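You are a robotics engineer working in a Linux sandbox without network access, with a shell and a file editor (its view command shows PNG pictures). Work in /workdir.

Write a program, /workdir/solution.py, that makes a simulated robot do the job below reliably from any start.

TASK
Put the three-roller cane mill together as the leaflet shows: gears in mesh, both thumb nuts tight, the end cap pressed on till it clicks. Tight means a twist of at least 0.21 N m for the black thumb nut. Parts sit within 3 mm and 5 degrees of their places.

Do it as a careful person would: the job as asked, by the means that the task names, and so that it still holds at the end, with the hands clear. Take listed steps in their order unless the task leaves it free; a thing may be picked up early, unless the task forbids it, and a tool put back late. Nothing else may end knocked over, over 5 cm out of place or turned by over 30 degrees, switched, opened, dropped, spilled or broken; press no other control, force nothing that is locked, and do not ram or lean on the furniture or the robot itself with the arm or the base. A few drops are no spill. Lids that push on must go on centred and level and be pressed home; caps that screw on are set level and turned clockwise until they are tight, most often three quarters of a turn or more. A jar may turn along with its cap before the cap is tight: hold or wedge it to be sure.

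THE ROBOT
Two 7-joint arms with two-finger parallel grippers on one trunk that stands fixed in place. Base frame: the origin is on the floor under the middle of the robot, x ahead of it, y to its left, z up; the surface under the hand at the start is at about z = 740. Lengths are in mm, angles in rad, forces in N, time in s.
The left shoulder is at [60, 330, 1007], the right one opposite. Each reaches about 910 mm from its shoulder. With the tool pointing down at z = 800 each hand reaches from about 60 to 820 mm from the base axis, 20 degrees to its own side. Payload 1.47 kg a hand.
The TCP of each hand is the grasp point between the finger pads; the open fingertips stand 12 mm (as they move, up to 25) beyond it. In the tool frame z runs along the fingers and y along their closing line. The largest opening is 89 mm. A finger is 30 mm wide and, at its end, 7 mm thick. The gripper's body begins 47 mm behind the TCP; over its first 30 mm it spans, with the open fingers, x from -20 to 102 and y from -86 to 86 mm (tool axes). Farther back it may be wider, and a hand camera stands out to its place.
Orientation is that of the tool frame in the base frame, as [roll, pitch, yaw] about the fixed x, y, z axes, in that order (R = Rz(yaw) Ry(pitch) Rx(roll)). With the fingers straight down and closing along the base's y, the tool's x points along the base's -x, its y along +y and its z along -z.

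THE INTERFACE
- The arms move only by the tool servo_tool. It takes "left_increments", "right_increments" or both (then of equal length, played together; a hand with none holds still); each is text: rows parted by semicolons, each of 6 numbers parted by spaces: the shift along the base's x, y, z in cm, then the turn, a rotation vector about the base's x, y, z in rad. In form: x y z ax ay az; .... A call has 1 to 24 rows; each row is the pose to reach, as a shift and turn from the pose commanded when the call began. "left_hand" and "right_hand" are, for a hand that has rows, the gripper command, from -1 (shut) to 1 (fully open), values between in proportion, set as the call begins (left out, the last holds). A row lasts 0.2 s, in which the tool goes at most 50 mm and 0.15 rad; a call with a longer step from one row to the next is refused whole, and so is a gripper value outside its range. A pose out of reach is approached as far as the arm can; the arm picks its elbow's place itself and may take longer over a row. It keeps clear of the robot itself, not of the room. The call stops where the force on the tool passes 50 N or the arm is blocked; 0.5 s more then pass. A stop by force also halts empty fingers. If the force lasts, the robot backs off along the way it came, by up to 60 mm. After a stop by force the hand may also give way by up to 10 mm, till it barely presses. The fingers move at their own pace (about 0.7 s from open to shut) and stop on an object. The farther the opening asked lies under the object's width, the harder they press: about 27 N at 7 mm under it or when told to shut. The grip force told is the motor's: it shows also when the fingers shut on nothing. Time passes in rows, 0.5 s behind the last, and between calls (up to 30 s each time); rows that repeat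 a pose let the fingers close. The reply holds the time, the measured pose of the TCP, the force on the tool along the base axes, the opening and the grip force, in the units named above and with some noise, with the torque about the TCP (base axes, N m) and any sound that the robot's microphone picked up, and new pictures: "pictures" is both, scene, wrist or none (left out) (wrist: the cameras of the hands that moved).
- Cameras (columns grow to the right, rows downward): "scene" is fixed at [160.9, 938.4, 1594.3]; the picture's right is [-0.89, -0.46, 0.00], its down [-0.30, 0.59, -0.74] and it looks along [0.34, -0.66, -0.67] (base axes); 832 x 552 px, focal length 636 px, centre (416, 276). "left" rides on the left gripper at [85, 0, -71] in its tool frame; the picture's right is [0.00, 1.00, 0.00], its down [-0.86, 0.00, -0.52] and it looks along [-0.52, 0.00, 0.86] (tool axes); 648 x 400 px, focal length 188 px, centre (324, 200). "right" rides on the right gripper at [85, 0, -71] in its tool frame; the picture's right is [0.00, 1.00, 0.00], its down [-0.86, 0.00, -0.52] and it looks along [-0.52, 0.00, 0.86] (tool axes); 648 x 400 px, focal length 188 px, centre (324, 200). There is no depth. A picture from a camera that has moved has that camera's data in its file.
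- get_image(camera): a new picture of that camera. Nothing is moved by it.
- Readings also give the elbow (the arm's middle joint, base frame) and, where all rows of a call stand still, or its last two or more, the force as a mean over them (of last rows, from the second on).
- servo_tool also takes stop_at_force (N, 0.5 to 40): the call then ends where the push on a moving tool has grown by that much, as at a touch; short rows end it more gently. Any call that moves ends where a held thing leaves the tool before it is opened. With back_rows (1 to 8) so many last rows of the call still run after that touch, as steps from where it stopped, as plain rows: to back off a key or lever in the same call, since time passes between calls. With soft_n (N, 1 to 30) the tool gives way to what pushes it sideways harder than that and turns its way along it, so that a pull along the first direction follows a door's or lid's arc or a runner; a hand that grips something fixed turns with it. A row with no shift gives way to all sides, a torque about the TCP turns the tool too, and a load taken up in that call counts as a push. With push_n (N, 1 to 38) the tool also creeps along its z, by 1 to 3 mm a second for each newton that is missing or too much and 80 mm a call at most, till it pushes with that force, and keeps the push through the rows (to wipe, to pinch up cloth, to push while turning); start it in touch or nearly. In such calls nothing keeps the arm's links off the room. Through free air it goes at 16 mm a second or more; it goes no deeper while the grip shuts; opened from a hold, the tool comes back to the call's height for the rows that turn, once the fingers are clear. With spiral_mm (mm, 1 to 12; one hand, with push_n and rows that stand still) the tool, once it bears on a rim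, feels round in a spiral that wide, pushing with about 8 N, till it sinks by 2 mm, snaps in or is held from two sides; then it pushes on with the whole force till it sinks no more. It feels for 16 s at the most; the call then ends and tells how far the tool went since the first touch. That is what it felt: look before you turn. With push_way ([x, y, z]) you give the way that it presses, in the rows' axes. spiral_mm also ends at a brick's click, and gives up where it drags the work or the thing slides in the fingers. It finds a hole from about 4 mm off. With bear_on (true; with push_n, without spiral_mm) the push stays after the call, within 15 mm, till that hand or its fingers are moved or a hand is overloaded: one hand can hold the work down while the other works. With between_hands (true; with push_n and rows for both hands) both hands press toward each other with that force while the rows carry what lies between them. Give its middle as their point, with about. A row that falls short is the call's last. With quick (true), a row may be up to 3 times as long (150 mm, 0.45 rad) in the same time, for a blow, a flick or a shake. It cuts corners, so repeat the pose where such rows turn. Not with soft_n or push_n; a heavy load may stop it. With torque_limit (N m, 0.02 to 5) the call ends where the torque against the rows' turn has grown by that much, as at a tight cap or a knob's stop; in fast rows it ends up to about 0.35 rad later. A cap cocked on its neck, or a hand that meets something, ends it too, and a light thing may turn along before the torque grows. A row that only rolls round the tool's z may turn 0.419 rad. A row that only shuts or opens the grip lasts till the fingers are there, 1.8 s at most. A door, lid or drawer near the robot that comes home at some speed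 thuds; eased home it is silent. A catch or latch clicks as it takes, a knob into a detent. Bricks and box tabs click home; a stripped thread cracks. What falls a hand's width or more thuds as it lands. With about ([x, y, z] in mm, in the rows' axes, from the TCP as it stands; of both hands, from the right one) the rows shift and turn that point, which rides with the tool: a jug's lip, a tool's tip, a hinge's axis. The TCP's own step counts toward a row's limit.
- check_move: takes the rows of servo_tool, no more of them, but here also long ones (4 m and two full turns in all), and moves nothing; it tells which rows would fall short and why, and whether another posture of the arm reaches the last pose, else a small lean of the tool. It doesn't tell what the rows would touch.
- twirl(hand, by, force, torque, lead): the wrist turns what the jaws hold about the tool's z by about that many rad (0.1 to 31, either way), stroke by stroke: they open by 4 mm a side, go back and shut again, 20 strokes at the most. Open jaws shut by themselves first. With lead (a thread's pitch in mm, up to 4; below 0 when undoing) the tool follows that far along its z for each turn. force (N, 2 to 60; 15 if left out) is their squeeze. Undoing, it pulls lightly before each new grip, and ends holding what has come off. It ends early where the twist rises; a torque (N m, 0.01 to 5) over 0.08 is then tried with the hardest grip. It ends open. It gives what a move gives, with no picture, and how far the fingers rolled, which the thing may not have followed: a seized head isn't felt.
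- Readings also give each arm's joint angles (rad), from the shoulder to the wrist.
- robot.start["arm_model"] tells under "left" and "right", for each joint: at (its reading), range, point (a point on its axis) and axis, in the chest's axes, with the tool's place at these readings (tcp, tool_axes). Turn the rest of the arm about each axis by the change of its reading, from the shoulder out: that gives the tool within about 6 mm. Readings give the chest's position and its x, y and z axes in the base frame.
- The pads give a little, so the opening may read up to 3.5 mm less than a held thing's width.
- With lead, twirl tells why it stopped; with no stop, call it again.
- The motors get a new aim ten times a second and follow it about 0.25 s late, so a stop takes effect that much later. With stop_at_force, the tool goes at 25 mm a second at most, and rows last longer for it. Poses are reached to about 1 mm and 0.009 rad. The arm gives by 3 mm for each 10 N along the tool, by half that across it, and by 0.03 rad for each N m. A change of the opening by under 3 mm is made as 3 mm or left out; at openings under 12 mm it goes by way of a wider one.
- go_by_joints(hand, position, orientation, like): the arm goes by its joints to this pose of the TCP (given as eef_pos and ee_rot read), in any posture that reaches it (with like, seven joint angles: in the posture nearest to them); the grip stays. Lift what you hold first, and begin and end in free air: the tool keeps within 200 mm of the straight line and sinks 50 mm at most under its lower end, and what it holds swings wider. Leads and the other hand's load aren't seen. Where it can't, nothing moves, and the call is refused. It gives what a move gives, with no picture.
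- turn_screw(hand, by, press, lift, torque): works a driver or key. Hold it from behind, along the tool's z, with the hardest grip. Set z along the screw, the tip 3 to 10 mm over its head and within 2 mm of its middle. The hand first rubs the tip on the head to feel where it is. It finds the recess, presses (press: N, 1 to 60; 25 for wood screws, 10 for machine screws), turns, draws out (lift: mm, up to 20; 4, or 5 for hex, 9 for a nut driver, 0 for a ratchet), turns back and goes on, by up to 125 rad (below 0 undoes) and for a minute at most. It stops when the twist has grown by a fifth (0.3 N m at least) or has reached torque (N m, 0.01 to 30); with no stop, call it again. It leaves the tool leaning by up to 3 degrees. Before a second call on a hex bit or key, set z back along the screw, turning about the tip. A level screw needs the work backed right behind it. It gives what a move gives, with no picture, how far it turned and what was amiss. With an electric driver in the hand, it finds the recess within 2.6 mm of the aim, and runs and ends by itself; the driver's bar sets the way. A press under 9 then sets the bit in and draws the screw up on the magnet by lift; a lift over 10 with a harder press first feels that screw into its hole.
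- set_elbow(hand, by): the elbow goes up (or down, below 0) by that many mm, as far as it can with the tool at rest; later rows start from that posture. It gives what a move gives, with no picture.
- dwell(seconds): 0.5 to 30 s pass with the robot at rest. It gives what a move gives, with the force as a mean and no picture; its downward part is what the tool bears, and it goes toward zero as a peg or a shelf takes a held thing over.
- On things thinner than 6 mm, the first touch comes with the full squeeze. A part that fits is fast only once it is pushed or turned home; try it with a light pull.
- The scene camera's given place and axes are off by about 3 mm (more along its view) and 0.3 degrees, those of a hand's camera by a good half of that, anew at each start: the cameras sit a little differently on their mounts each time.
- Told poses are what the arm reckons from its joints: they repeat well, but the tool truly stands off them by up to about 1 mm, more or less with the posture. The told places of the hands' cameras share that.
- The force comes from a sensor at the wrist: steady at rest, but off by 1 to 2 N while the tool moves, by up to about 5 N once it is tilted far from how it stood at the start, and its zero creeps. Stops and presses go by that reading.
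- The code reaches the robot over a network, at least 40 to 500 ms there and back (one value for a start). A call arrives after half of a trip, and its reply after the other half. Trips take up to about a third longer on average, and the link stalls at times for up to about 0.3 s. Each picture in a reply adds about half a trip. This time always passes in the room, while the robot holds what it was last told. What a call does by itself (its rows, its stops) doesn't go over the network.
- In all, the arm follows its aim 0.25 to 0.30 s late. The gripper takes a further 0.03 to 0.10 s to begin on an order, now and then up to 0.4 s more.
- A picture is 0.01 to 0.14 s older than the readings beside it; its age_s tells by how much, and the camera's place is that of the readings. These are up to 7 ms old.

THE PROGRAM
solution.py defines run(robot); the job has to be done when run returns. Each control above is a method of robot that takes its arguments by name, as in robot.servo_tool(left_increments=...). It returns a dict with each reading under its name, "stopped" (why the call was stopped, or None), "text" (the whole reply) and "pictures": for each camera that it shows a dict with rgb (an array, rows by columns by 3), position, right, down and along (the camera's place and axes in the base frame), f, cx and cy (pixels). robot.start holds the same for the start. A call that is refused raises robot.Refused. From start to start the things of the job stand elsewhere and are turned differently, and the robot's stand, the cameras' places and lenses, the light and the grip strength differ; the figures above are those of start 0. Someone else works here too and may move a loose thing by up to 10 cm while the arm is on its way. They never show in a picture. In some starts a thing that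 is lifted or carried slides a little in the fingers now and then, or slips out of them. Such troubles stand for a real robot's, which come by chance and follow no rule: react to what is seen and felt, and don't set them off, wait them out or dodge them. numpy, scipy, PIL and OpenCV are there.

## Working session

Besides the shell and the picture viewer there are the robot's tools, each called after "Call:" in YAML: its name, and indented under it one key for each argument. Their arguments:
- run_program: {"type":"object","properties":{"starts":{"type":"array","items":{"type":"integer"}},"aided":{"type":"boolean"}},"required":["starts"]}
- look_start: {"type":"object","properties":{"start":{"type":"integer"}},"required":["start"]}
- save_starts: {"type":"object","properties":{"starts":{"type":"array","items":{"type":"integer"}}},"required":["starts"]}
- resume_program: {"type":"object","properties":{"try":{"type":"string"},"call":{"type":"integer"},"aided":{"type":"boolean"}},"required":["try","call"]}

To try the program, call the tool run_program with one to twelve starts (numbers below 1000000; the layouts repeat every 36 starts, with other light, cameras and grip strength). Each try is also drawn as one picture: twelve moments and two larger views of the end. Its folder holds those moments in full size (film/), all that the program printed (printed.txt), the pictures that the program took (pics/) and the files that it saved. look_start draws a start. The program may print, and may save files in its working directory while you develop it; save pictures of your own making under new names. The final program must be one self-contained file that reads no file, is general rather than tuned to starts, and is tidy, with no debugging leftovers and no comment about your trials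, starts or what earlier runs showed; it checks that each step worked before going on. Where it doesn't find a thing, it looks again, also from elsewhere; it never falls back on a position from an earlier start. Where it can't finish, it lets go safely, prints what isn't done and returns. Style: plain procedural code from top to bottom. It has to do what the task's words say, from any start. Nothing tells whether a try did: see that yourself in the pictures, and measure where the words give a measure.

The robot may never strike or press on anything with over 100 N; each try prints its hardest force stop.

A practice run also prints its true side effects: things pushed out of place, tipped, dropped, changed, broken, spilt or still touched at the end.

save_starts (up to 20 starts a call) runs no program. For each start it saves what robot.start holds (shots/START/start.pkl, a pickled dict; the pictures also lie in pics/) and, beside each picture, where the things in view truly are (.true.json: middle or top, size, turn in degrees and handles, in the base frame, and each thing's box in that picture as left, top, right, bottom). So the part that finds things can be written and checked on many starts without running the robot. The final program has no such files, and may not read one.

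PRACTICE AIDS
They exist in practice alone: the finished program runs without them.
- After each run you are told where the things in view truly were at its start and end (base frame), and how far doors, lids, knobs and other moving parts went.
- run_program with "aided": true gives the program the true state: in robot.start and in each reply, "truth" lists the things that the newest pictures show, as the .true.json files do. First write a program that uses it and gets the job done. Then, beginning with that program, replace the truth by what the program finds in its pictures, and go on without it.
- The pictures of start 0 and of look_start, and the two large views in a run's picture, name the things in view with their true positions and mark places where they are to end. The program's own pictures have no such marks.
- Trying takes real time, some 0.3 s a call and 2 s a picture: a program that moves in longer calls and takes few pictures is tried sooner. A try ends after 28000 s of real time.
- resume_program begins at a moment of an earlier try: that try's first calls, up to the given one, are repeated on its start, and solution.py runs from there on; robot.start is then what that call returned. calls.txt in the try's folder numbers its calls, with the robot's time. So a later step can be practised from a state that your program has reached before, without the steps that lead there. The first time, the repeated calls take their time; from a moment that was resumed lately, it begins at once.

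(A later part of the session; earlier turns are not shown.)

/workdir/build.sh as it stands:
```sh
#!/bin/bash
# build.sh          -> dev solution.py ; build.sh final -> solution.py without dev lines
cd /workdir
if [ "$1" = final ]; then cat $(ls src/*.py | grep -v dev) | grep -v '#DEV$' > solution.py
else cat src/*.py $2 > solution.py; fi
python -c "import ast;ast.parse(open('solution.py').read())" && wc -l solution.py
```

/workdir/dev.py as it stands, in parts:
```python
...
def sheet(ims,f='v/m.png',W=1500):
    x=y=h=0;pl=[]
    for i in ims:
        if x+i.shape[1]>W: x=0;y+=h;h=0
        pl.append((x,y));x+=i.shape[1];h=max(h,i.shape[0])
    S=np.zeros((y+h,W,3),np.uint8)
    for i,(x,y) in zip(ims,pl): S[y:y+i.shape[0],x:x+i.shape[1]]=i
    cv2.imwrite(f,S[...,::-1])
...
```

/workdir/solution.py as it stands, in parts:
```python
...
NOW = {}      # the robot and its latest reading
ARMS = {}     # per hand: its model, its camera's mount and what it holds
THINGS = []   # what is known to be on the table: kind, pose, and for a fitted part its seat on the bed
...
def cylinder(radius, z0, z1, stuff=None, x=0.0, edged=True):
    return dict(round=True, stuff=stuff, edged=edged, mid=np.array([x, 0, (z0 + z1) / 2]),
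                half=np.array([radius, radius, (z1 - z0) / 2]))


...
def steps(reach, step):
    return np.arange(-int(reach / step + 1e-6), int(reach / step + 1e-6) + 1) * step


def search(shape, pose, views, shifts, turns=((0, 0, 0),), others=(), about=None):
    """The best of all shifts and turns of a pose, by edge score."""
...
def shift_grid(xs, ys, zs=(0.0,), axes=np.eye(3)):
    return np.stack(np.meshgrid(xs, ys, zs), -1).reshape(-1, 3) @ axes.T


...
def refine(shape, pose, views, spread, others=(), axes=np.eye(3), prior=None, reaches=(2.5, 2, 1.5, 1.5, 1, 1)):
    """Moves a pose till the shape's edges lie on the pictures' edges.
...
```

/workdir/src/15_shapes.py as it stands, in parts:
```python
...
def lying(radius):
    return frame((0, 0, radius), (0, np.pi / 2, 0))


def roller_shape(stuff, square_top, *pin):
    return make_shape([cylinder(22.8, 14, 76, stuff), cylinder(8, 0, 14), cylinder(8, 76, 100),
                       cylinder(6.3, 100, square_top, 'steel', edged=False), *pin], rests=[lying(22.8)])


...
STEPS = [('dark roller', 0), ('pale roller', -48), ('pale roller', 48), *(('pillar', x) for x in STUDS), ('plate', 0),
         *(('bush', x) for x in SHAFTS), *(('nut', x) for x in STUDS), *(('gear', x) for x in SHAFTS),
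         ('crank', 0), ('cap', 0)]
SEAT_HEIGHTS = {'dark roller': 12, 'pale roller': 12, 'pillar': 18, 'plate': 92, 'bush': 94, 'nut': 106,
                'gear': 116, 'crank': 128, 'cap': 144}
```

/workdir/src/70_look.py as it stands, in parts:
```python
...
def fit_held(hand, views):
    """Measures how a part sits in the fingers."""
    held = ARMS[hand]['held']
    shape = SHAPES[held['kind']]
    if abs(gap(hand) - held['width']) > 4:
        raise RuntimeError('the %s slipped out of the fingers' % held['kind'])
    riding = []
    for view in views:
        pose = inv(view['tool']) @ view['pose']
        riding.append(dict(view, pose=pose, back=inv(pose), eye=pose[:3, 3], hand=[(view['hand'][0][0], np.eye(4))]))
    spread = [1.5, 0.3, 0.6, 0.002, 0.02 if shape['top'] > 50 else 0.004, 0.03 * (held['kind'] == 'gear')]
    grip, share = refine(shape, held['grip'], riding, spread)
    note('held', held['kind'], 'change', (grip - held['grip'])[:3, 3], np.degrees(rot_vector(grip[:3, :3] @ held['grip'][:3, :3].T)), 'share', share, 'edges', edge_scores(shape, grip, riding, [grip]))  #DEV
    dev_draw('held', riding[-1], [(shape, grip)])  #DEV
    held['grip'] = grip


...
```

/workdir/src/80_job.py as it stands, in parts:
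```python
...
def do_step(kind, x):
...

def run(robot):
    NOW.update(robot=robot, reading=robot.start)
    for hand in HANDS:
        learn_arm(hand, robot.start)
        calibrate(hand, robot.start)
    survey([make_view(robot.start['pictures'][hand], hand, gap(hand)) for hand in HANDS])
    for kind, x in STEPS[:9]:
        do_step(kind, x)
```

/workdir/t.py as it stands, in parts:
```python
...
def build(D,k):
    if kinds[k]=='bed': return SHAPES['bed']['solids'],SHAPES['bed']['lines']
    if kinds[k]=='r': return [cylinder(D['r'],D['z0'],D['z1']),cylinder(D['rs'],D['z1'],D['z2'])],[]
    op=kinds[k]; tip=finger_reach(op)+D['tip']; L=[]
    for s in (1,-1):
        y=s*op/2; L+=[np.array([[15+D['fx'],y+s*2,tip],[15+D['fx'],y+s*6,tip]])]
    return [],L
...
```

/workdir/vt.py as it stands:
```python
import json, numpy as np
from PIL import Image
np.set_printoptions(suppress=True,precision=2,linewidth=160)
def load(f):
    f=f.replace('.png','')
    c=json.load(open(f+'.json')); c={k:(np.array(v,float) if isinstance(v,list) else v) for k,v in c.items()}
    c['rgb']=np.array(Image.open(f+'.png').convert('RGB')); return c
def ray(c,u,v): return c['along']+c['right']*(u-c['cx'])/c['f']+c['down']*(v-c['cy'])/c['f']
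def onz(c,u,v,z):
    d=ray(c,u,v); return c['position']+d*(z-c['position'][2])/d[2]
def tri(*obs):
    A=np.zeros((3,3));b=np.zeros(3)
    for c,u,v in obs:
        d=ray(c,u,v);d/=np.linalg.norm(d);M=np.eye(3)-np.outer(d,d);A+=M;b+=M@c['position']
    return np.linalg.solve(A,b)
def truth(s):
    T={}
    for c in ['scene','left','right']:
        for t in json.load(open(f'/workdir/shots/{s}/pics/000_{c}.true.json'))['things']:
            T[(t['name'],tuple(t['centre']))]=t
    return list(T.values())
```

View /workdir/v/m.png

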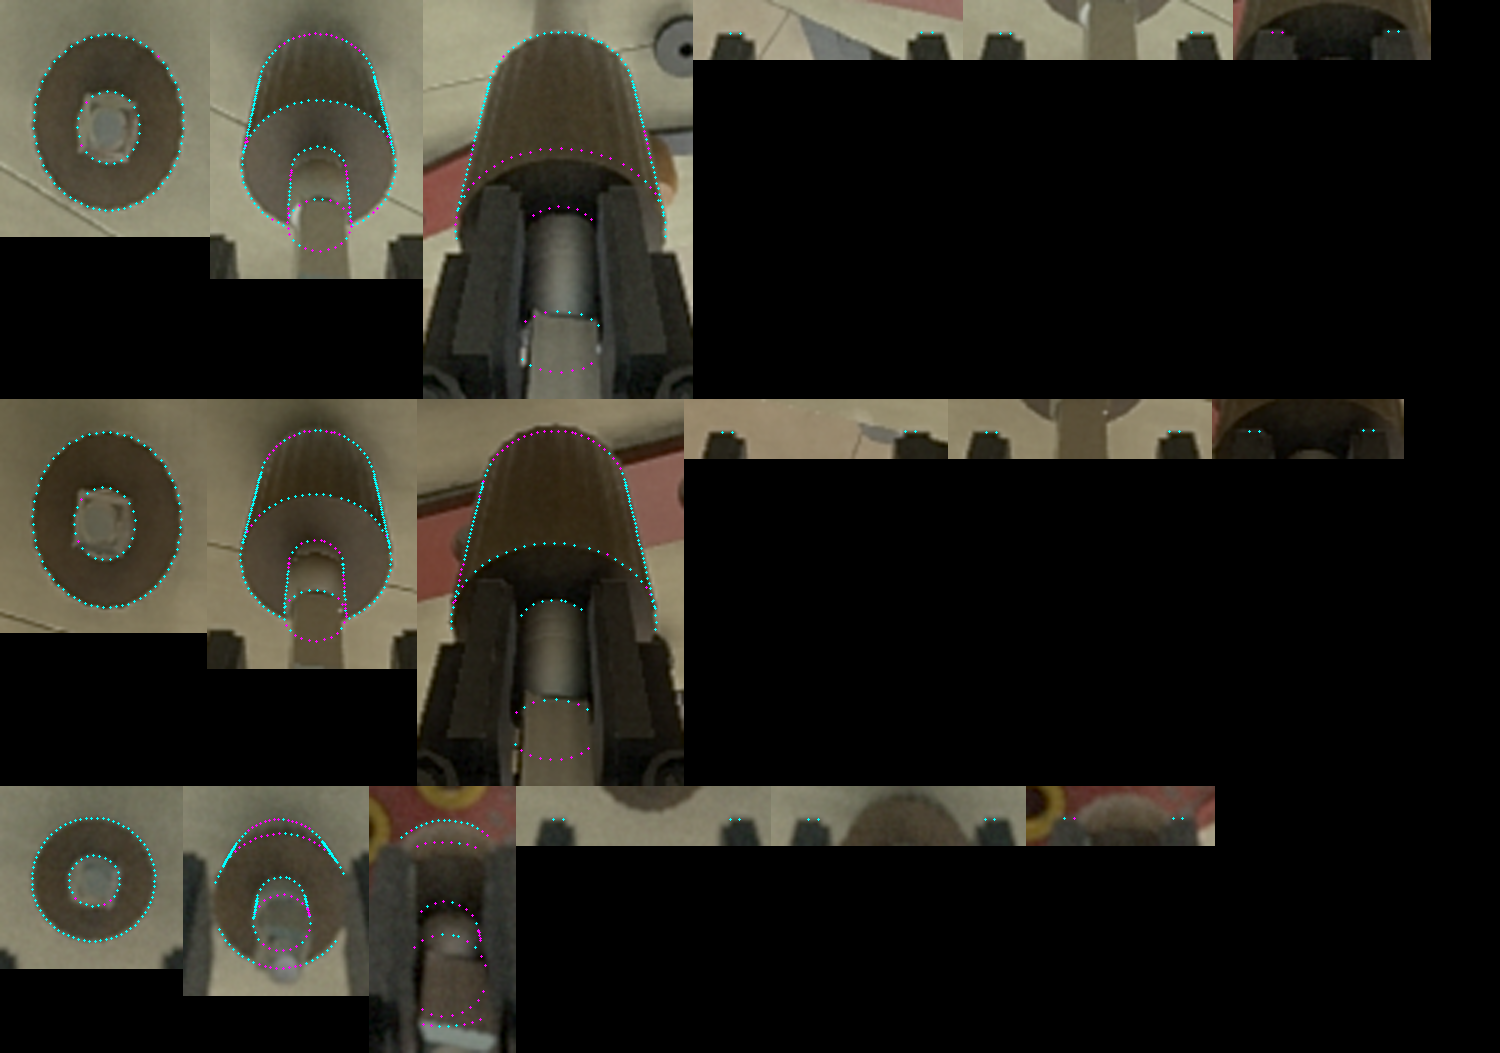

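```bash
cd /workdir; python - <<'E'
import re
def sub(f,a,b):
    s=open(f).read(); assert a in s,(f,a); open(f,'w').write(s.replace(a,b))
sub('src/15_shapes.py','''cylinder(22.8, 14, 76, stuff), cylinder(8, 0, 14), cylinder(8, 76, 100),
                       cylinder(6.3, 100, square_top, 'steel', edged=False), *pin], rests=[lying(22.8)])''',
'''cylinder(22.4, 14.5, 76, stuff), cylinder(8, 0, 14.5), cylinder(8, 76, 102),
                       cylinder(6.3, 102, square_top, 'steel', edged=False), *pin], rests=[lying(22.6)])''')
sub('src/15_shapes.py','''{'dark roller': 12, 'pale roller': 12, 'pillar': 18, 'plate': 92, 'bush': 94, 'nut': 106,
                'gear': 116, 'crank': 128, 'cap': 144}''','''{'dark roller': 16, 'pale roller': 16, 'pillar': 20, 'plate': 94, 'bush': 96, 'nut': 108,
                'gear': 118, 'crank': 130, 'cap': 146}''')
sub('src/70_look.py','''    spread = [1.5, 0.3, 0.6, 0.002, 0.02 if shape['top'] > 50 else 0.004, 0.03 * (held['kind'] == 'gear')]
    grip, share = refine(shape, held['grip'], riding, spread)
''','''    swings = shape['radius'] > 35
    grip, _ = search(shape, held['grip'], riding[-1:], shift_grid(steps(4, 0.5), [0], steps(2 * swings, 1)),
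                     np.outer(steps(0.04 * swings, 0.01), [0, 1, 0]), about=np.array([0, 0, 10.0]))
    spread = [2, 0.4, 0.8, 0.004, 0.03 if swings else 0.004, 0.03 * (held['kind'] == 'gear')]
    grip, share = refine(shape, grip, riding, spread, prior=held['grip'], reaches=(1.5, 1.5, 1, 1))
''')
sub('src/80_job.py','''    for kind, x in STEPS[:9]:
        do_step(kind, x)''','''    assemble()''')
sub('src/80_job.py','''def run(robot):''','''def assemble():
    for kind, x in STEPS[:9]:
        if not any(t['kind'] == kind and 'seat' in t and abs(t['seat'][0, 3] - x) < 9 for t in THINGS):
            dev_state()  #DEV
            do_step(kind, x)
    dev_state()  #DEV


def run(robot):''')
open('src/05_dev.py','a').write('''def dev_state():
    with open('state_%03d.pkl' % NOW['calls'], 'wb') as f: _pickle.dump((THINGS, ARMS, NOW['calls'], NOW['reading'] | {'pictures': {}}), f)
''')
E
cat > resume.py <<'E'
# resume.py RUN CALL [extra.py]: builds a solution.py that goes on from a saved state
import sys,base64,zlib,glob,os,subprocess
d=glob.glob(f'runs/{sys.argv[1]}')[0]
b=base64.b64encode(zlib.compress(open(f'{d}/state_{int(sys.argv[2]):03d}.pkl','rb').read())).decode()
t=f'''
def restore(robot):
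    import base64, zlib
    a, b, c, r = _pickle.loads(zlib.decompress(base64.b64decode({b!r})))
    THINGS[:] = a; ARMS.update(b); NOW.update(robot=robot, reading=r, calls=c)
def run(robot):
    restore(robot)
    assemble()
'''
if len(sys.argv)>3: t+=open(sys.argv[3]).read()
open('/tmp/extra.py','w').write(t); subprocess.run(['./build.sh','dev','/tmp/extra.py'])
E
./build.sh
```

```text
1216 solution.py
```

Call:
run_program:
  starts: [0,3,5,7]
  aided: true

```text
start 0: the program ran to its end; ended at 425 s after 176 calls; force stops 0; side effects: none; picture: runs/008_start0/film.png
truly, at the start (base frame, mm): red mill bed middle [607.0, 176.0, 798.0], turned -87.0 degrees; pale short roller middle [438.0, 569.0, 799.0], turned -66.0 degrees; brass bush middle [535.0, 401.0, 751.0], turned 171.0 degrees; yellow gear middle [462.0, -23.0, 746.0], turned 160.0 degrees; dark long roller middle [519.0, 474.0, 810.0], turned 20.0 degrees; brass bush middle [591.0, 579.0, 751.0], turned -174.0 degrees; yellow gear middle [721.0, -83.0, 746.0], turned 147.0 degrees; pale short roller middle [761.0, 265.0, 799.0], turned 178.0 degrees; brass bush middle [732.0, 488.0, 751.0], turned 123.0 degrees; yellow gear middle [726.0, -235.0, 746.0], turned -122.0 degrees; aluminium pillar middle [518.0, 196.0, 777.0], turned -143.0 degrees; aluminium pillar middle [671.0, 663.0, 777.0], turned -87.0 degrees; red bridge plate middle [399.0, 360.0, 747.0], turned 106.0 degrees; mill crank middle [422.0, 105.0, 767.0], turned 85.0 degrees; black thumb nut middle [484.0, 140.0, 747.0], turned -32.0 degrees; black thumb nut middle [573.0, -127.0, 747.0], turned 101.0 degrees
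truly, at the end (base frame, mm): red mill bed middle [607.0, 176.0, 798.0], turned -87.0 degrees; pale short roller middle [609.0, 128.0, 815.0], turned -154.0 degrees; brass bush middle [609.0, 127.0, 846.0], turned 123.0 degrees; yellow gear middle [462.0, -23.0, 746.0], turned 160.0 degrees; dark long roller middle [607.0, 175.0, 826.0], turned -21.0 degrees; brass bush middle [607.0, 175.0, 846.0], turned 131.0 degrees; yellow gear middle [721.0, -83.0, 746.0], turned 147.0 degrees; pale short roller middle [605.0, 223.0, 815.0], turned 143.0 degrees; brass bush middle [605.0, 223.0, 846.0], turned 64.0 degrees; yellow gear middle [726.0, -235.0, 746.0], turned -122.0 degrees; aluminium pillar middle [601.0, 293.0, 797.0], turned -106.0 degrees; aluminium pillar middle [613.0, 58.0, 797.0], turned -142.0 degrees; red bridge plate middle [607.0, 175.0, 841.0], turned 93.0 degrees; mill crank middle [422.0, 105.0, 767.0], turned 85.0 degrees; black thumb nut middle [484.0, 140.0, 747.0], turned -32.0 degrees; black thumb nut middle [573.0, -127.0, 747.0], turned 101.0 degrees

start 3: the program ran to its end; ended at 368 s after 176 calls; force stops 0; side effects: none; picture: runs/008_start3/film.png
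truly, at the start (base frame, mm): red mill bed middle [532.0, 103.0, 798.0], turned -89.0 degrees; pale short roller middle [521.0, 308.0, 799.0], turned 11.0 degrees; brass bush middle [378.0, 458.0, 751.0], turned 116.0 degrees; yellow gear middle [662.0, 69.0, 746.0], turned -54.0 degrees; dark long roller middle [478.0, 380.0, 810.0], turned -175.0 degrees; brass bush middle [524.0, 486.0, 751.0], turned -116.0 degrees; yellow gear middle [555.0, -115.0, 746.0], turned 41.0 degrees; pale short roller middle [748.0, 526.0, 799.0], turned -80.0 degrees; brass bush middle [684.0, 331.0, 751.0], turned 84.0 degrees; yellow gear middle [685.0, -333.0, 746.0], turned -110.0 degrees; aluminium pillar middle [682.0, 275.0, 777.0], turned 108.0 degrees; aluminium pillar middle [651.0, 216.0, 777.0], turned 158.0 degrees; red bridge plate middle [413.0, 115.0, 747.0], turned -88.0 degrees; mill crank middle [417.0, -73.0, 767.0], turned 175.0 degrees; black thumb nut middle [326.0, 109.0, 747.0], turned -175.0 degrees; black thumb nut middle [537.0, -192.0, 747.0], turned 49.0 degrees
truly, at the end (base frame, mm): red mill bed middle [532.0, 103.0, 798.0], turned -89.0 degrees; pale short roller middle [532.0, 55.0, 815.0], turned -61.0 degrees; brass bush middle [533.0, 54.0, 846.0], turned 90.0 degrees; yellow gear middle [662.0, 69.0, 746.0], turned -54.0 degrees; dark long roller middle [532.0, 102.0, 826.0], turned 159.0 degrees; brass bush middle [532.0, 102.0, 846.0], turned -164.0 degrees; yellow gear middle [555.0, -115.0, 746.0], turned 41.0 degrees; pale short roller middle [531.0, 151.0, 815.0], turned -154.0 degrees; brass bush middle [531.0, 151.0, 846.0], turned 121.0 degrees; yellow gear middle [685.0, -333.0, 746.0], turned -110.0 degrees; aluminium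 pillar middle [530.0, 221.0, 797.0], turned 107.0 degrees; aluminium pillar middle [534.0, -15.0, 797.0], turned 123.0 degrees; red bridge plate middle [532.0, 103.0, 841.0], turned -89.0 degrees; mill crank middle [417.0, -73.0, 767.0], turned 175.0 degrees; black thumb nut middle [326.0, 109.0, 747.0], turned -175.0 degrees; black thumb nut middle [537.0, -192.0, 747.0], turned 49.0 degrees

start 5: the program ran to its end; ended at 402 s after 193 calls; force stops 0; side effects: none; picture: runs/008_start5/film.png
truly, at the start (base frame, mm): red mill bed middle [577.0, 124.0, 798.0], turned -80.0 degrees; pale short roller middle [569.0, 475.0, 799.0], turned 171.0 degrees; brass bush middle [731.0, 94.0, 751.0], turned 91.0 degrees; yellow gear middle [705.0, -88.0, 746.0], turned 2.0 degrees; dark long roller middle [857.0, 433.0, 810.0], turned -178.0 degrees; brass bush middle [469.0, 299.0, 751.0], turned 96.0 degrees; yellow gear middle [809.0, -203.0, 746.0], turned 72.0 degrees; pale short roller middle [420.0, 498.0, 799.0], turned 43.0 degrees; brass bush middle [783.0, 601.0, 751.0], turned 38.0 degrees; yellow gear middle [654.0, -266.0, 746.0], turned 79.0 degrees; aluminium pillar middle [746.0, 363.0, 777.0], turned -61.0 degrees; aluminium pillar middle [720.0, 245.0, 777.0], turned 32.0 degrees; red bridge plate middle [442.0, 131.0, 747.0], turned 86.0 degrees; mill crank middle [503.0, -159.0, 771.0], turned -56.0 degrees; black thumb nut middle [605.0, -124.0, 747.0], turned -43.0 degrees; black thumb nut middle [725.0, 162.0, 747.0], turned -104.0 degrees
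truly, at the end (base frame, mm): red mill bed middle [577.0, 124.0, 798.0], turned -80.0 degrees; pale short roller middle [569.0, 171.0, 815.0], turned 140.0 degrees; brass bush middle [585.0, 77.0, 846.0], turned 101.0 degrees; yellow gear middle [705.0, -88.0, 746.0], turned 2.0 degrees; dark long roller middle [577.0, 124.0, 826.0], turned 151.0 degrees; brass bush middle [577.0, 124.0, 846.0], turned 85.0 degrees; pale short roller middle [585.0, 77.0, 815.0], turned -52.0 degrees; brass bush middle [569.0, 171.0, 846.0], turned -49.0 degrees; yellow gear middle [654.0, -266.0, 746.0], turned 79.0 degrees; aluminium pillar middle [597.0, 8.0, 797.0], turned -95.0 degrees; aluminium pillar middle [557.0, 240.0, 797.0], turned 54.0 degrees; red bridge plate middle [577.0, 124.0, 841.0], turned 100.0 degrees; mill crank middle [503.0, -159.0, 771.0], turned -56.0 degrees; black thumb nut middle [605.0, -124.0, 747.0], turned -43.0 degrees; black thumb nut middle [725.0, 162.0, 747.0], turned -104.0 degrees; green end cap middle [425.0, -47.0, 748.0], turned 177.0 degrees

start 7: the program crashed; ended at 268 s after 127 calls; force stops 0; side effects: none; picture: runs/008_start7/film.png
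truly, at the start (base frame, mm): red mill bed middle [531.0, 297.0, 798.0], turned -96.0 degrees; pale short roller middle [496.0, 523.0, 799.0], turned -11.0 degrees; brass bush middle [397.0, 631.0, 751.0], turned 0.0 degrees; yellow gear middle [695.0, 67.0, 746.0], turned 44.0 degrees; dark long roller middle [574.0, 805.0, 810.0], turned 98.0 degrees; brass bush middle [517.0, 652.0, 751.0], turned -100.0 degrees; yellow gear middle [548.0, 17.0, 746.0], turned 49.0 degrees; pale short roller middle [693.0, 302.0, 799.0], turned 72.0 degrees; brass bush middle [678.0, 505.0, 751.0], turned -68.0 degrees; yellow gear middle [675.0, 181.0, 746.0], turned 90.0 degrees; aluminium pillar middle [321.0, 371.0, 777.0], turned 90.0 degrees; aluminium pillar middle [379.0, 575.0, 777.0], turned 168.0 degrees; red bridge plate middle [379.0, 292.0, 747.0], turned -92.0 degrees; mill crank middle [413.0, 60.0, 767.0], turned -14.0 degrees; black thumb nut middle [649.0, 419.0, 747.0], turned -157.0 degrees; black thumb nut middle [587.0, -107.0, 747.0], turned -103.0 degrees
truly, at the end (base frame, mm): red mill bed middle [531.0, 297.0, 798.0], turned -96.0 degrees; brass bush middle [346.0, 640.0, 751.0], turned -3.0 degrees; yellow gear middle [695.0, 67.0, 746.0], turned 44.0 degrees; brass bush middle [517.0, 652.0, 751.0], turned -100.0 degrees; yellow gear middle [548.0, 17.0, 746.0], turned 49.0 degrees; pale short roller middle [526.0, 250.0, 815.0], turned 112.0 degrees; yellow gear middle [675.0, 181.0, 746.0], turned 90.0 degrees; aluminium pillar middle [519.0, 180.0, 797.0], turned 89.0 degrees; red bridge plate middle [531.0, 297.0, 841.0], turned -96.0 degrees; mill crank middle [413.0, 60.0, 767.0], turned -14.0 degrees; black thumb nut middle [587.0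, -107.0, 747.0], turned -103.0 degrees; green end cap middle [343.0, -56.0, 748.0], turned -94.0 degrees; wooden roller holder middle [610.0, 600.0, 749.0], turned -90.0 degrees
Traceback (most recent call last):
  File "solution.py", line 1216, in run
    assemble()
    ~~~~~~~~^^
  File "solution.py", line 1206, in assemble
    do_step(kind, x)
    ~~~~~~~^^^^^^^^^
  File "solution.py", line 1190, in do_step
    pick(hand, thing, seats)
    ~~~~^^^^^^^^^^^^^^^^^^^^
  File "solution.py", line 1102, in pick
    raise RuntimeError('the fingers missed the %s' % thing['kind'])
RuntimeError: the fingers missed the bush
```

```bash
cd /workdir; for s in 0 3 5 7; do echo == $s; grep -E 'PUSH|SPIRAL' runs/008_start$s/log.txt | cut -c1-90 | awk '{printf "%s;", substr($0,8)}' | sed 's/PUSH //g'; echo; done; grep -E 'held' runs/008_start0/log.txt | cut -c1-130 | awk 'NR%2==0'; tail -12 runs/008_start7/log.txt | cut -c1-170; ls runs/008_start*/state_* | tr '\n' ' ' | sed 's/runs.008_//g'
```

```text
== 0
#27 dark roller left 0.44 side [0.34, -0.85];#43 pale roller left 1.50 side [-0.65, -1.09];#59 pale roller left 7.20 side [0.18, -0.02];#60 SPIRAL left -2.90 side [-2.72, 3.58];#61 pale roller left -2.90 side [0.0, 0.0];#77 pillar left 91.78 side [0.12, -0.94];#78 SPIRAL left 11.08 side [-0.48, 2.96];#79 pillar left -2.62 side [0.6, -0.4];#95 pillar left 67.47 side [-0.39, 0.85];#96 SPIRAL left -2.93 side [-0.99, 3.05];#97 pillar left -2.93 side [0.3, 0.3];#116 plate left 13.53 side [-0.41, 0.24];#117 SPIRAL left -0.57 side [-2.41, -0.66];#118 plate left -0.87 side [0.6, 0.2];#135 bush left 10.63 side [1.2, -0.16];#136 SPIRAL left -2.27 side [-2.6, 0.04];#137 bush left -2.27 side [0.3, 0.1];#153 bush left 36.97 side [0.67, -0.39];#154 SPIRAL left -1.43 side [-2.13, 0.71];#155 bush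 left -1.33 side [0.4, 0.4];#171 bush left 11.50 side [0.39, 0.13];#172 SPIRAL left -1.60 side [-2.41, 1.13];#173 bush left -1.40 side [0.0, 0.2];
== 3
#27 dark roller left 8.10 side [0.61, 0.21];#28 SPIRAL left -1.70 side [1.71, 0.91];#29 dark roller left -1.50 side [-0.7, -0.1];#45 pale roller left 1.30 side [0.65, 0.17];#61 pale roller left 0.28 side [0.9, -0.13];#77 pillar left 71.44 side [1.15, 0.09];#78 SPIRAL left -1.96 side [2.25, 2.99];#79 pillar left -2.06 side [-0.2, -0.4];#95 pillar left 70.09 side [0.35, 1.09];#96 SPIRAL left -2.51 side [-0.75, 3.49];#97 pillar left -2.51 side [0.0, 0.0];#116 plate left 20.68 side [0.33, 0.71];#117 SPIRAL left -1.32 side [1.93, 1.11];#118 plate left -1.22 side [-0.4, -0.1];#135 bush left 10.06 side [0.38, -0.06];#136 SPIRAL left -2.74 side [0.68, 3.04];#137 bush left -2.84 side [0.3, 0.1];#153 bush left 10.40 side [0.68, 0.51];#154 SPIRAL left -2.90 side [0.78, 4.31];#155 bush left -2.90 side [0.0, 0.0];#171 bush left 9.56 side [-0.19, 0.93];#172 SPIRAL left -3.04 side [1.11, 1.63];#173 bush left -3.04 side [0.1, -0.1];
== 5
#27 dark roller left 0.07 side [-0.76, -0.55];#43 pale roller left 1.88 side [-0.51, -0.66];#59 pale roller left 0.91 side [-0.15, -0.43];#75 pillar left 77.28 side [-0.76, 0.25];#76 SPIRAL left -1.32 side [-3.26, 3.05];#77 pillar left -1.52 side [0.3, 0.3];#93 pillar left 93.38 side [1.0, -0.57];#94 SPIRAL left 75.28 side [-1.5, -1.87];#95 pillar left 75.28 side [0.1, -0.1];#96 SPIRAL left -4.02 side [-2.1, 3.0];#97 pillar left -3.92 side [-0.3, 0.7];#116 plate left 21.20 side [0.05, -0.28];#117 SPIRAL left 5.50 side [-2.15, -1.78];#118 plate left 5.50 side [0.0, 0.2];#119 SPIRAL left -1.00 side [0.0, 2.1];#120 plate left -1.00 side [0.5, 0.4];#137 bush left 10.44 side [1.1, -0.06];#138 SPIRAL left -1.46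 side [0.0, 3.34];#139 bush left -1.56 side [0.3, -0.4];#155 bush left 11.11 side [0.43, 0.36];#156 SPIRAL left -1.89 side [-1.57, 3.36];#157 bush left -1.99 side [0.1, 0.2];#188 bush left 11.04 side [0.61, 0.11];#189 SPIRAL left -1.06 side [-2.19, 2.41];#190 bush left -1.06 side [0.2, -0.1];
== 7
#27 dark roller left 9.16 side [0.02, -0.3];#28 SPIRAL left 0.16 side [-0.08, -0.2];#29 dark roller left 0.36 side [0.7, -0.6];#45 pale roller left 1.49 side [0.81, -0.23];#61 pale roller left 2.32 side [0.0, -0.06];#77 pillar left 94.12 side [0.36, -0.28];#78 SPIRAL left 13.82 side [-2.24, -3.78];#79 pillar left -1.78 side [0.5, -0.2];#95 pillar left 69.27 side [0.59, -0.42];#96 SPIRAL left -1.83 side [0.59, -3.32];#97 pillar left -1.93 side [-0.4, 0.0];#116 plate left 5.61 side [-0.14, -0.59];#117 SPIRAL left -0.39 side [-0.24, -1.29];#118 plate left -0.39 side [0.4, -0.3];
  66.3 #25 held dark roller change [0.15, -0.04, -0.34] [0.16, -0.07, 0.0] share 0.68 edges [0.62]
 102.1 #41 held pale roller change [-0.22, -0.16, 0.49] [-0.09, 0.12, 0.0] share 0.62 edges [0.62]
 132.7 #57 held pale roller change [-0.22, -0.25, 0.51] [0.14, 0.12, 0.0] share 0.67 edges [0.57]
 184.2 #75 held pillar change [-0.47, 0.09, 0.75] [-0.11, 0.32, 0.0] share 0.65 edges [0.46]
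 229.0 #93 held pillar change [-0.28, 0.04, 0.62] [-0.02, 0.35, -0.0] share 0.69 edges [0.5]
 276.6 #111 held plate change [-0.62, -0.04, -0.44] [0.03, -0.36, -0.0] share 0.79 edges [0.7]
 296.1 #117   follow left 4 <606.4 174.8 857.9|-179.7 2.5 -87.3> err [-2.0, -0.9, -14.1] F [1.1, -0.1, -1.2] op 40.00 24.20 q [-0.
 323.3 #132 held bush change [-0.42, -0.0, 0.4] [-0.01, -0.12, -0.0] share 0.78 edges [0.63]
 364.2 #149 held bush change [-2.98, -0.18, 0.88] [-0.0, 0.02, -0.0] share 0.73 edges [0.55]
 379.9 #154   follow left 4 <610.0 124.6 872.8|179.9 0.2 -71.9> err [-2.8, 1.1, -38.4] F [-0.6, 0.7, 0.8] op 31.10 25.30 q [0.1, 0
 406.1 #169 held bush change [-0.29, -0.0, 0.31] [-0.02, -0.03, 0.0] share 0.77 edges [0.61]
 252.2 #117 SPIRAL left -0.39 side [-0.24, -1.29]
 253.6 #118   follow left 2 <530.6 298.6 858.4|179.2 -0.5 84.4> err [0.4, -0.3, 2.61] F [0.4, 0.3, -2.0] op 40.00 23.50 q [-0.5, 0.2, 0.5, 2.2, -0.1, 0.8, 1.6] stopped in
 253.6 #118 PUSH plate left -0.39 side [0.4, -0.3]
 255.0 #119   follow left 2 <530.4 298.7 858.5|179.2 -0.5 84.4> err [-0.2, 0.1, 0.1] F [0.3, 0.3, 0.3] op 53.60 0.00 q [-0.5, 0.2, 0.5, 2.2, -0.1, 0.8, 1.6]  
 256.3 #120   follow left 3 <530.3 298.4 908.2|179.1 -0.6 84.4> err [-0.1, -0.3, -0.3] F [0.1, 0.3, 0.5] op 53.60 0.00 q [-0.5, 0.1, 0.5, 2.1, -0.1, 0.9, 1.6]  
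 256.3 #121 STEP bush 0 cost 0.02 left 0.00 <396.8 632.9 739.8|0.0 0.0 0.0>
 261.2 #122   follow left 15 <456.0 572.7 830.6|-180.0 0.0 135.0> err [0.01, 0.14, 0.2] F [0.2, 0.2, 0.6] op 45.60 0.10 q [-0.7, 0.2, 0.2, 2.2, -0.0, 0.7, 1.8]  
 261.2 #123 view A bush <396.7 631.4 739.8|0.0 0.0 0.0> [-0.11, -1.47, 0.01] 0.75
 263.9 #124   follow left 6 <397.1 631.6 797.4|-180.0 0.0 150.1> err [0.39, 0.18, -0.09] F [0.4, 0.3, 0.7] op 45.60 0.00 q [-0.8, 0.2, 0.1, 2.3, -0.0, 0.6, 1.9]  
 263.9 #125 view B bush <396.7 631.4 739.8|0.0 -0.0 150.0> [-0.01, 0.0, 0.02] 0.33
 266.7 #126   follow left 7 <396.5 631.7 777.0|-180.0 -0.1 150.1> err [-0.2, 0.28, -0.01] F [0.6, 0.3, 0.8] op 45.60 0.00 q [-0.8, 0.3, 0.1, 2.3, -0.1, 0.6, 1.9]  
 267.8 #127   follow left 2 <396.6 631.9 777.2|179.9 0.0 150.1> err [-0.1, 0.48, 0.19] F [0.4, 0.4, 0.8] op 22.80 0.20 q [-0.8, 0.3, 0.1, 2.3, -0.1, 0.6, 1.9]  
start0/state_014.pkl start0/state_030.pkl start0/state_046.pkl start0/state_064.pkl start0/state_082.pkl start0/state_100.pkl start0/state_121.pkl start0/state_140.pkl start0/state_158.pkl start0/state_176.pkl start3/state_014.pkl start3/state_032.pkl start3/state_048.pkl start3/state_064.pkl start3/state_082.pkl start3/state_100.pkl start3/state_121.pkl start3/state_140.pkl start3/state_158.pkl start3/state_176.pkl start5/state_014.pkl start5/state_030.pkl start5/state_046.pkl start5/state_062.pkl start5/state_080.pkl start5/state_100.pkl start5/state_123.pkl start5/state_142.pkl start5/state_160.pkl start5/state_193.pkl start7/state_014.pkl start7/state_032.pkl start7/state_048.pkl start7/state_064.pkl start7/state_082.pkl start7/state_100.pkl start7/state_121.pkl 
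```

```bash
cd /workdir; python - <<'E'
from dev import *
fs=sorted(glob.glob('runs/008_start0/fit_*.jpg'))
print([f.split('/')[-1][4:-4] for f in fs if int(f.split('fit_')[1][:3])>62])
E
```

```text
['064_left_done', '066_left_pick', '068_left_pick', '073_left_held', '073_left_mill', '075_left_held', '075_left_mill', '082_left_done', '084_left_pick', '086_left_pick', '091_left_held', '091_left_mill', '093_left_held', '093_left_mill', '100_left_done', '102_left_pick', '104_left_pick', '111_left_held', '111_left_mill', '113_left_held', '121_left_done', '123_left_pick', '125_left_pick', '130_left_held', '130_left_mill', '132_left_held', '132_left_mill', '140_left_done', '142_left_pick', '144_left_pick', '149_left_held', '149_left_mill', '151_left_held', '151_left_mill', '158_left_done', '160_left_pick', '162_left_pick', '167_left_held', '167_left_mill', '169_left_held', '169_left_mill', '176_left_done']
```

```bash
cd /workdir; grep -E '#(7[4-9]|80|9[2-7]|11[4-8]|13[3-7]) ' runs/008_start0/log.txt | sed 's/stopped in row.*//; s/ q \[[^]]*\]//; s/  follow left//' | cut -c1-190; python - <<'E'
from dev import *
fs=['075_left_held','075_left_mill','113_left_held','111_left_mill','132_left_held','132_left_mill','176_left_done']
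sheet([cv2.imread(f'runs/008_start0/fit_{f}.jpg')[...,::-1] for f in fs])
E
```

```text
 184.2 #74  7 <612.7 55.9 948.0|-179.5 1.6 -116.7> err [0.05, 1.1, -0.66] F [-0.1, 0.0, -0.3] op 24.10 26.30  
 184.2 #75 mill <608.7 175.7 740.0|0.0 -0.0 92.7> moved [0.05, 0.04, 0.27] share 0.62 edges [0.61]
 184.2 #75 held pillar change [-0.47, 0.09, 0.75] [-0.11, 0.32, 0.0] share 0.65 edges [0.46]
 186.6 #76  2 <612.2 53.8 939.3|-179.5 1.6 -116.8> err [0.02, -0.24, -0.12] F [-0.2, 0.0, -0.6] op 24.10 26.40  
 189.1 #77  52 <612.3 53.1 930.2|-179.7 1.8 -116.7> err [0.12, -0.94, 94.78] F [-0.3, 0.5, -0.3] op 24.10 26.40 
 189.1 #77 PUSH pillar left 91.78 side [0.12, -0.94]
 201.0 #78  4 <611.7 57.0 849.5|-179.0 1.1 -116.7> err [-0.6, 3.9, -80.7] F [-0.4, 0.4, -0.8] op 24.10 26.50  the left tool went since the first touch: [-0.4, 1.7, -47.1]
 201.0 #78 SPIRAL left 11.08 side [-0.48, 2.96]
 203.5 #79  8 <612.3 56.6 835.8|-179.8 1.6 -116.7> err [0.6, -0.4, 0.38] F [0.1, 0.1, 0.3] op 24.10 26.60  
 203.5 #79 PUSH pillar left -2.62 side [0.6, -0.4]
 205.0 #80  2 <612.3 56.6 835.9|-179.8 1.7 -116.7> err [0.0, 0.0, 0.1] F [0.1, 0.1, 0.0] op 38.10 0.10  
 229.0 #92  9 <602.2 291.1 948.3|180.0 1.2 -117.1> err [0.4, 0.36, -0.75] F [0.2, -0.2, -0.9] op 23.70 26.80  
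 229.0 #93 mill <608.6 175.4 739.7|0.0 -0.0 92.6> moved [0.02, -0.1, 0.49] share 0.64 edges [0.58]
 229.0 #93 held pillar change [-0.28, 0.04, 0.62] [-0.02, 0.35, -0.0] share 0.69 edges [0.5]
 231.2 #94  2 <601.5 289.3 939.5|179.8 1.9 -117.1> err [-0.09, -0.65, 0.17] F [-0.1, 0.0, -0.7] op 23.70 26.30  
 236.0 #95  53 <601.2 290.8 905.8|179.6 1.9 -117.1> err [-0.39, 0.85, 70.47] F [-0.7, 2.6, -2.4] op 23.70 27.10 
 236.0 #95 PUSH pillar left 67.47 side [-0.39, 0.85]
 252.0 #96  4 <600.6 293.0 835.4|-178.8 2.3 -118.0> err [-0.6, 2.2, -70.4] F [-0.5, 0.6, 0.0] op 23.70 27.30 
 252.0 #96 SPIRAL left -2.93 side [-0.99, 3.05]
 253.1 #97  1 <600.9 293.3 835.4|-179.7 1.8 -116.9> err [0.3, 0.3, 0.07] F [0.4, -0.3, -0.2] op 23.70 25.70  
 253.1 #97 PUSH pillar left -2.93 side [0.3, 0.3]
 282.8 #114  3 <609.0 175.3 925.0|-180.0 -0.5 -86.9> err [0.19, -0.16, -0.47] F [0.6, -0.8, -3.5] op 40.00 23.70  
 290.6 #116  35 <608.4 175.7 872.0|179.7 -1.1 -86.9> err [-0.41, 0.24, 16.53] F [0.2, 0.1, -2.8] op 40.00 23.60 
 290.6 #116 PUSH plate left 13.53 side [-0.41, 0.24]
 296.1 #117  4 <606.4 174.8 857.9|-179.7 2.5 -87.3> err [-2.0, -0.9, -14.1] F [1.1, -0.1, -1.2] op 40.00 24.20 
 296.1 #117 SPIRAL left -0.57 side [-2.41, -0.66]
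 297.9 #118  2 <607.0 175.0 857.6|179.8 0.5 -87.2> err [0.6, 0.2, 2.13] F [0.8, 0.0, -2.9] op 40.00 24.30 
 297.9 #118 PUSH plate left -0.87 side [0.6, 0.2]
 325.8 #133  3 <610.7 172.1 939.8|-179.9 0.2 -57.3> err [0.1, -0.16, -0.27] F [-0.2, -0.1, -0.6] op 31.40 22.40  
 333.7 #135  34 <611.8 172.1 885.7|-179.9 0.2 -57.3> err [1.2, -0.16, 13.63] F [-0.8, 0.1, 0.8] op 31.40 22.10 
 333.7 #135 PUSH bush left 10.63 side [1.2, -0.16]
 340.6 #136  4 <608.0 172.3 872.8|179.9 0.3 -57.2> err [-3.8, 0.2, -12.9] F [-0.4, 0.7, 0.7] op 31.40 21.90 
 340.6 #136 SPIRAL left -2.27 side [-2.6, 0.04]
 341.8 #137  1 <608.3 172.4 872.8|179.9 0.2 -57.2> err [0.3, 0.1, 0.73] F [-0.4, 0.5, 1.8] op 31.40 22.10  
 341.8 #137 PUSH bush left -2.27 side [0.3, 0.1]
```

View /workdir/v/m.png

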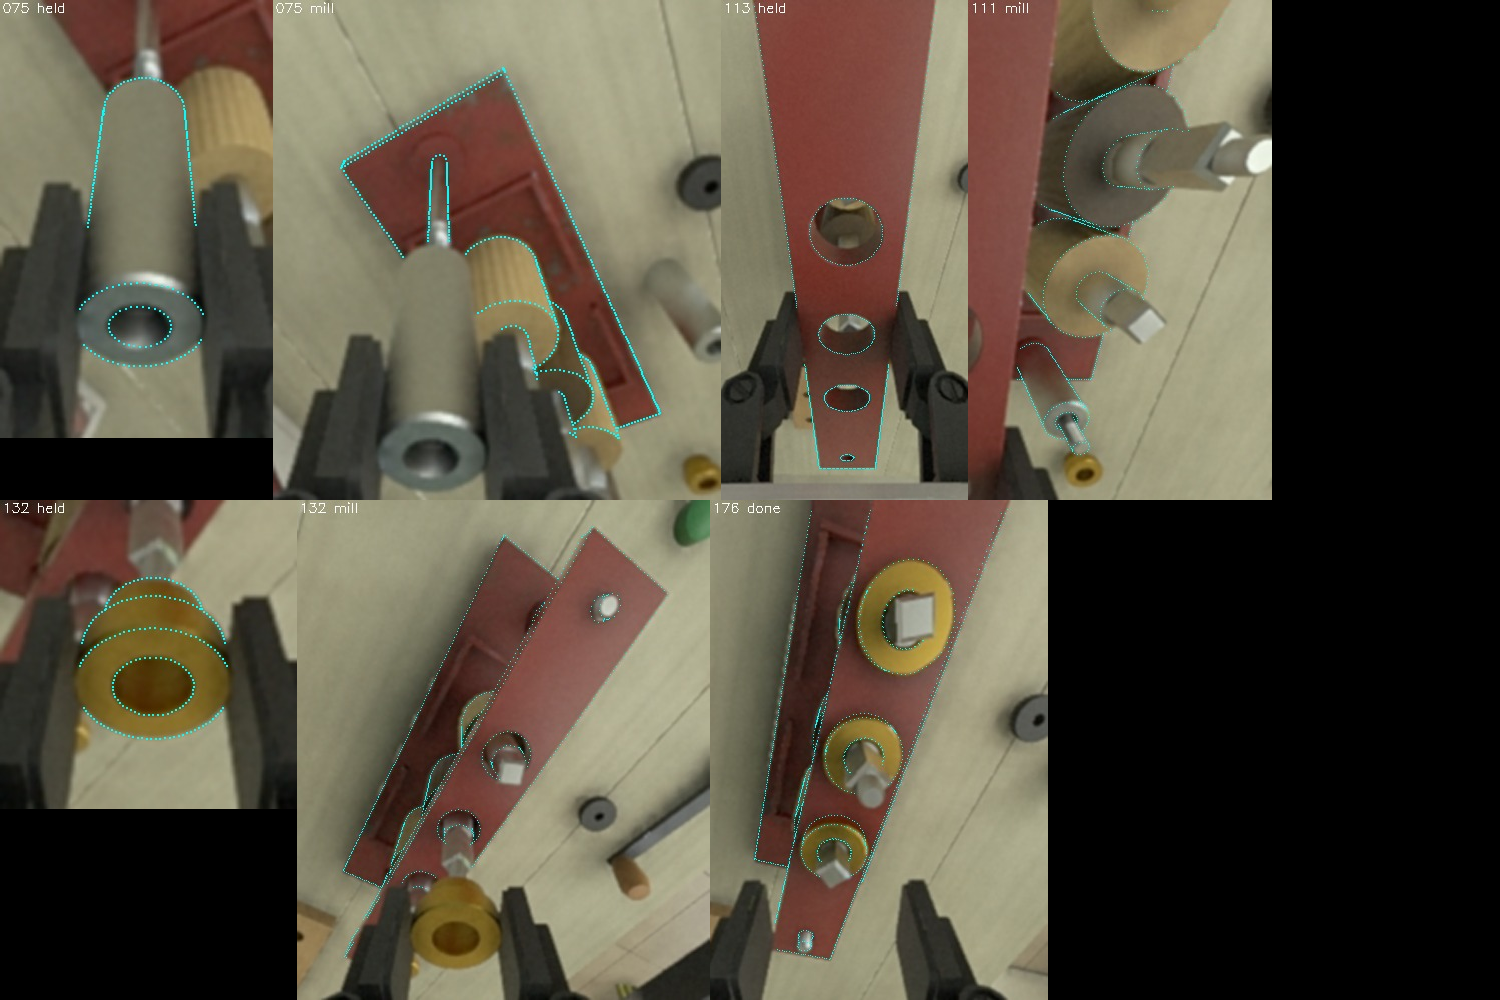

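```bash
cd /workdir; for s in 0 3 5 7; do echo == $s; grep -E ' held [a-z ]* change' runs/008_start$s/log.txt | cut -c8-110 | awk 'NR%2==1'; done; grep -E '#(6[5-9]|7[0-2]|10[1-7]|12[2-9]) ' runs/008_start0/log.txt | sed 's/stopped in row.*//; s/ q \[[^]]*\]//; s/  follow left//' | cut -c1-190
```

```text
== 0
#23 held dark roller change [-0.48, 0.27, -0.45] [0.02, 0.78, 0.0] share 0.78 edges [0.66]
#39 held pale roller change [-0.11, -0.25, -1.43] [0.16, 0.95, 0.0] share 0.59 edges [0.58]
#55 held pale roller change [-1.29, -0.28, 0.7] [-0.01, 0.95, -0.0] share 0.75 edges [0.63]
#73 held pillar change [-1.7, 0.36, 1.49] [-0.22, 1.53, 0.0] share 0.65 edges [0.49]
#91 held pillar change [-0.99, 0.03, 1.93] [0.06, 1.23, 0.0] share 0.60 edges [0.45]
#111 held plate change [-0.62, -0.04, -0.44] [0.03, -0.36, -0.0] share 0.79 edges [0.7]
#130 held bush change [-3.94, -0.06, 1.39] [-0.04, -0.05, 0.0] share 0.78 edges [0.67]
#149 held bush change [-2.98, -0.18, 0.88] [-0.0, 0.02, -0.0] share 0.73 edges [0.55]
#167 held bush change [-3.39, -0.1, 1.64] [-0.03, 0.0, 0.0] share 0.78 edges [0.64]
== 3
#23 held dark roller change [2.08, -0.05, -0.21] [0.16, 1.11, -0.0] share 0.77 edges [0.65]
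#41 held pale roller change [2.54, -0.19, -0.51] [0.11, 1.91, 0.0] share 0.64 edges [0.56]
#57 held pale roller change [0.52, -0.52, 0.79] [0.25, 1.19, 0.0] share 0.68 edges [0.6]
#73 held pillar change [-0.79, -0.22, 0.95] [0.08, 1.36, -0.0] share 0.66 edges [0.54]
#91 held pillar change [-1.93, -0.34, 1.31] [0.2, 0.96, 0.0] share 0.81 edges [0.7]
#111 held plate change [-0.92, 0.11, -0.01] [-0.12, 0.01, 0.0] share 0.78 edges [0.69]
#130 held bush change [-3.4, -0.09, 1.86] [-0.0, 0.09, 0.0] share 0.72 edges [0.56]
#149 held bush change [-1.31, 0.02, 1.29] [0.02, -0.02, -0.0] share 0.59 edges [0.51]
#167 held bush change [-2.38, 0.02, 1.59] [0.09, 0.09, -0.0] share 0.78 edges [0.59]
== 5
#23 held dark roller change [-1.16, 0.2, 0.11] [0.0, 1.07, -0.0] share 0.71 edges [0.52]
#39 held pale roller change [0.63, 0.1, -1.0] [-0.01, 1.74, 0.0] share 0.55 edges [0.59]
#55 held pale roller change [1.27, 0.22, -1.02] [-0.27, 2.07, -0.0] share 0.58 edges [0.61]
#71 held pillar change [-1.93, -0.28, 1.47] [-0.06, 1.44, 0.0] share 0.67 edges [0.57]
#89 held pillar change [-2.5, 0.08, 1.74] [-0.03, 1.29, -0.0] share 0.79 edges [0.66]
#111 held plate change [-0.1, -0.01, -0.41] [0.03, -0.1, -0.0] share 0.71 edges [0.66]
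#132 held bush change [-2.65, -0.01, 1.99] [0.0, 0.07, -0.0] share 0.75 edges [0.59]
#151 held bush change [-1.18, 0.02, 1.27] [-0.01, 0.07, -0.0] share 0.58 edges [0.47]
#171 held bush change [-2.47, 0.19, 0.33] [-0.03, 0.03, 0.0] share 0.65 edges [0.59]
#186 held bush change [-0.27, -0.0, 0.31] [0.03, 0.07, -0.0] share 0.70 edges [0.56]
== 7
#23 held dark roller change [-0.98, 0.67, -0.44] [-0.25, 0.75, 0.0] share 0.75 edges [0.61]
#41 held pale roller change [-1.12, 0.29, 0.05] [-0.26, 0.11, 0.0] share 0.66 edges [0.57]
#57 held pale roller change [0.2, -0.04, -0.34] [0.14, 1.52, -0.0] share 0.61 edges [0.51]
#73 held pillar change [-1.76, 0.22, 1.42] [-0.12, 0.43, -0.0] share 0.66 edges [0.55]
#91 held pillar change [-1.94, -0.02, 1.68] [-0.08, 0.93, -0.0] share 0.64 edges [0.59]
#111 held plate change [-2.22, -0.15, 0.39] [0.18, -0.76, 0.0] share 0.63 edges [0.68]
 166.0 #65  18 <612.7 723.0 883.0|179.8 0.0 -45.2> err [0.05, -0.35, 0.23] F [0.1, 0.0, 0.3] op 38.50 0.10  
 166.0 #66 view A pillar <672.8 663.3 740.1|-0.0 -0.0 -0.0> [1.0, 0.03, -0.02] 0.53
 169.1 #67  6 <672.6 662.9 849.5|179.6 -0.1 -60.1> err [-0.24, -0.45, -0.73] F [0.2, -0.1, -0.1] op 38.50 0.20  
 169.1 #68 view B pillar <672.7 663.2 739.6|0.0 0.0 -60.0> [-0.13, -0.11, -0.59] 0.51
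 172.8 #69  10 <673.4 663.5 816.0|-179.8 0.4 -60.1> err [0.69, 0.26, 0.38] F [-0.1, -0.1, 0.2] op 38.50 0.10  
 174.7 #70  2 <672.2 663.3 815.8|-179.9 -0.1 -59.5> err [-0.51, 0.06, 0.18] F [0.0, -0.2, 0.1] op 24.10 25.70  
 176.2 #71  3 <672.5 663.7 827.4|-179.9 -0.1 -59.5> err [0.3, 0.4, -0.4] F [0.0, -0.1, -0.9] op 24.10 26.60  
 181.0 #72  17 <653.1 132.3 930.2|179.9 -0.4 -116.9> err [-0.19, -0.74, 0.79] F [0.0, 0.0, -0.6] op 24.10 27.30  
 260.7 #101  13 <376.7 441.7 824.0|180.0 0.0 -74.1> err [-0.55, -0.21, 0.78] F [0.0, -0.1, 0.1] op 54.00 0.00  
 260.7 #102 view A plate <400.4 360.2 739.5|-0.0 -0.0 105.7> [0.65, -0.43, -1.12] 0.85
 264.3 #103  6 <401.3 360.4 789.6|180.0 0.0 -74.1> err [0.88, 0.17, -0.04] F [0.2, -0.3, -0.1] op 54.00 0.10  
 264.3 #104 view B plate <400.5 360.3 739.5|0.0 0.0 -74.2> [0.04, 0.02, 0.05] 0.85
 267.6 #105  8 <400.0 360.3 764.4|-180.0 0.0 -74.6> err [-0.46, 0.05, -0.17] F [0.1, -0.1, -0.1] op 54.00 0.10  
 268.9 #106  2 <399.9 360.3 764.5|179.9 0.0 -74.1> err [-0.56, 0.05, -0.07] F [-1.1, -0.3, 0.8] op 40.00 24.30  
 270.4 #107  3 <400.2 359.6 777.5|-179.9 0.0 -74.2> err [0.3, -0.7, 1.0] F [0.1, -0.2, -3.7] op 40.00 23.50  
 306.8 #122  18 <510.4 601.9 830.5|-180.0 0.0 -15.0> err [-0.26, -0.29, -0.45] F [0.0, -0.2, -0.4] op 45.50 0.00  
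 306.8 #123 view A bush <592.8 579.6 739.7|-0.0 0.0 0.0> [0.87, -0.17, -0.68] 0.75
 309.9 #124  6 <592.9 579.8 797.6|179.9 0.1 0.1> err [0.09, 0.17, -0.44] F [-0.1, -0.1, 0.0] op 45.50 0.10  
 309.9 #125 view B bush <592.6 579.5 740.3|-0.0 -0.0 0.0> [-0.24, -0.13, 0.62] 0.80
 313.0 #126  7 <593.1 578.7 777.2|-179.9 -0.2 0.0> err [0.53, -0.81, -0.28] F [-0.1, 0.0, -0.3] op 45.50 0.10  
 314.3 #127  2 <592.5 579.7 777.9|179.9 0.2 0.0> err [-0.07, 0.19, 0.42] F [-0.4, -0.4, 0.5] op 31.40 22.70  
 315.8 #128  3 <592.1 579.7 790.2|179.9 0.2 0.0> err [-0.4, 0.0, 0.3] F [-0.1, 0.2, -0.9] op 31.40 22.00  
 319.7 #129  13 <563.4 247.8 924.6|179.8 0.1 -57.4> err [0.07, 0.74, -0.29] F [0.0, -0.1, -1.0] op 31.40 22.10  
```

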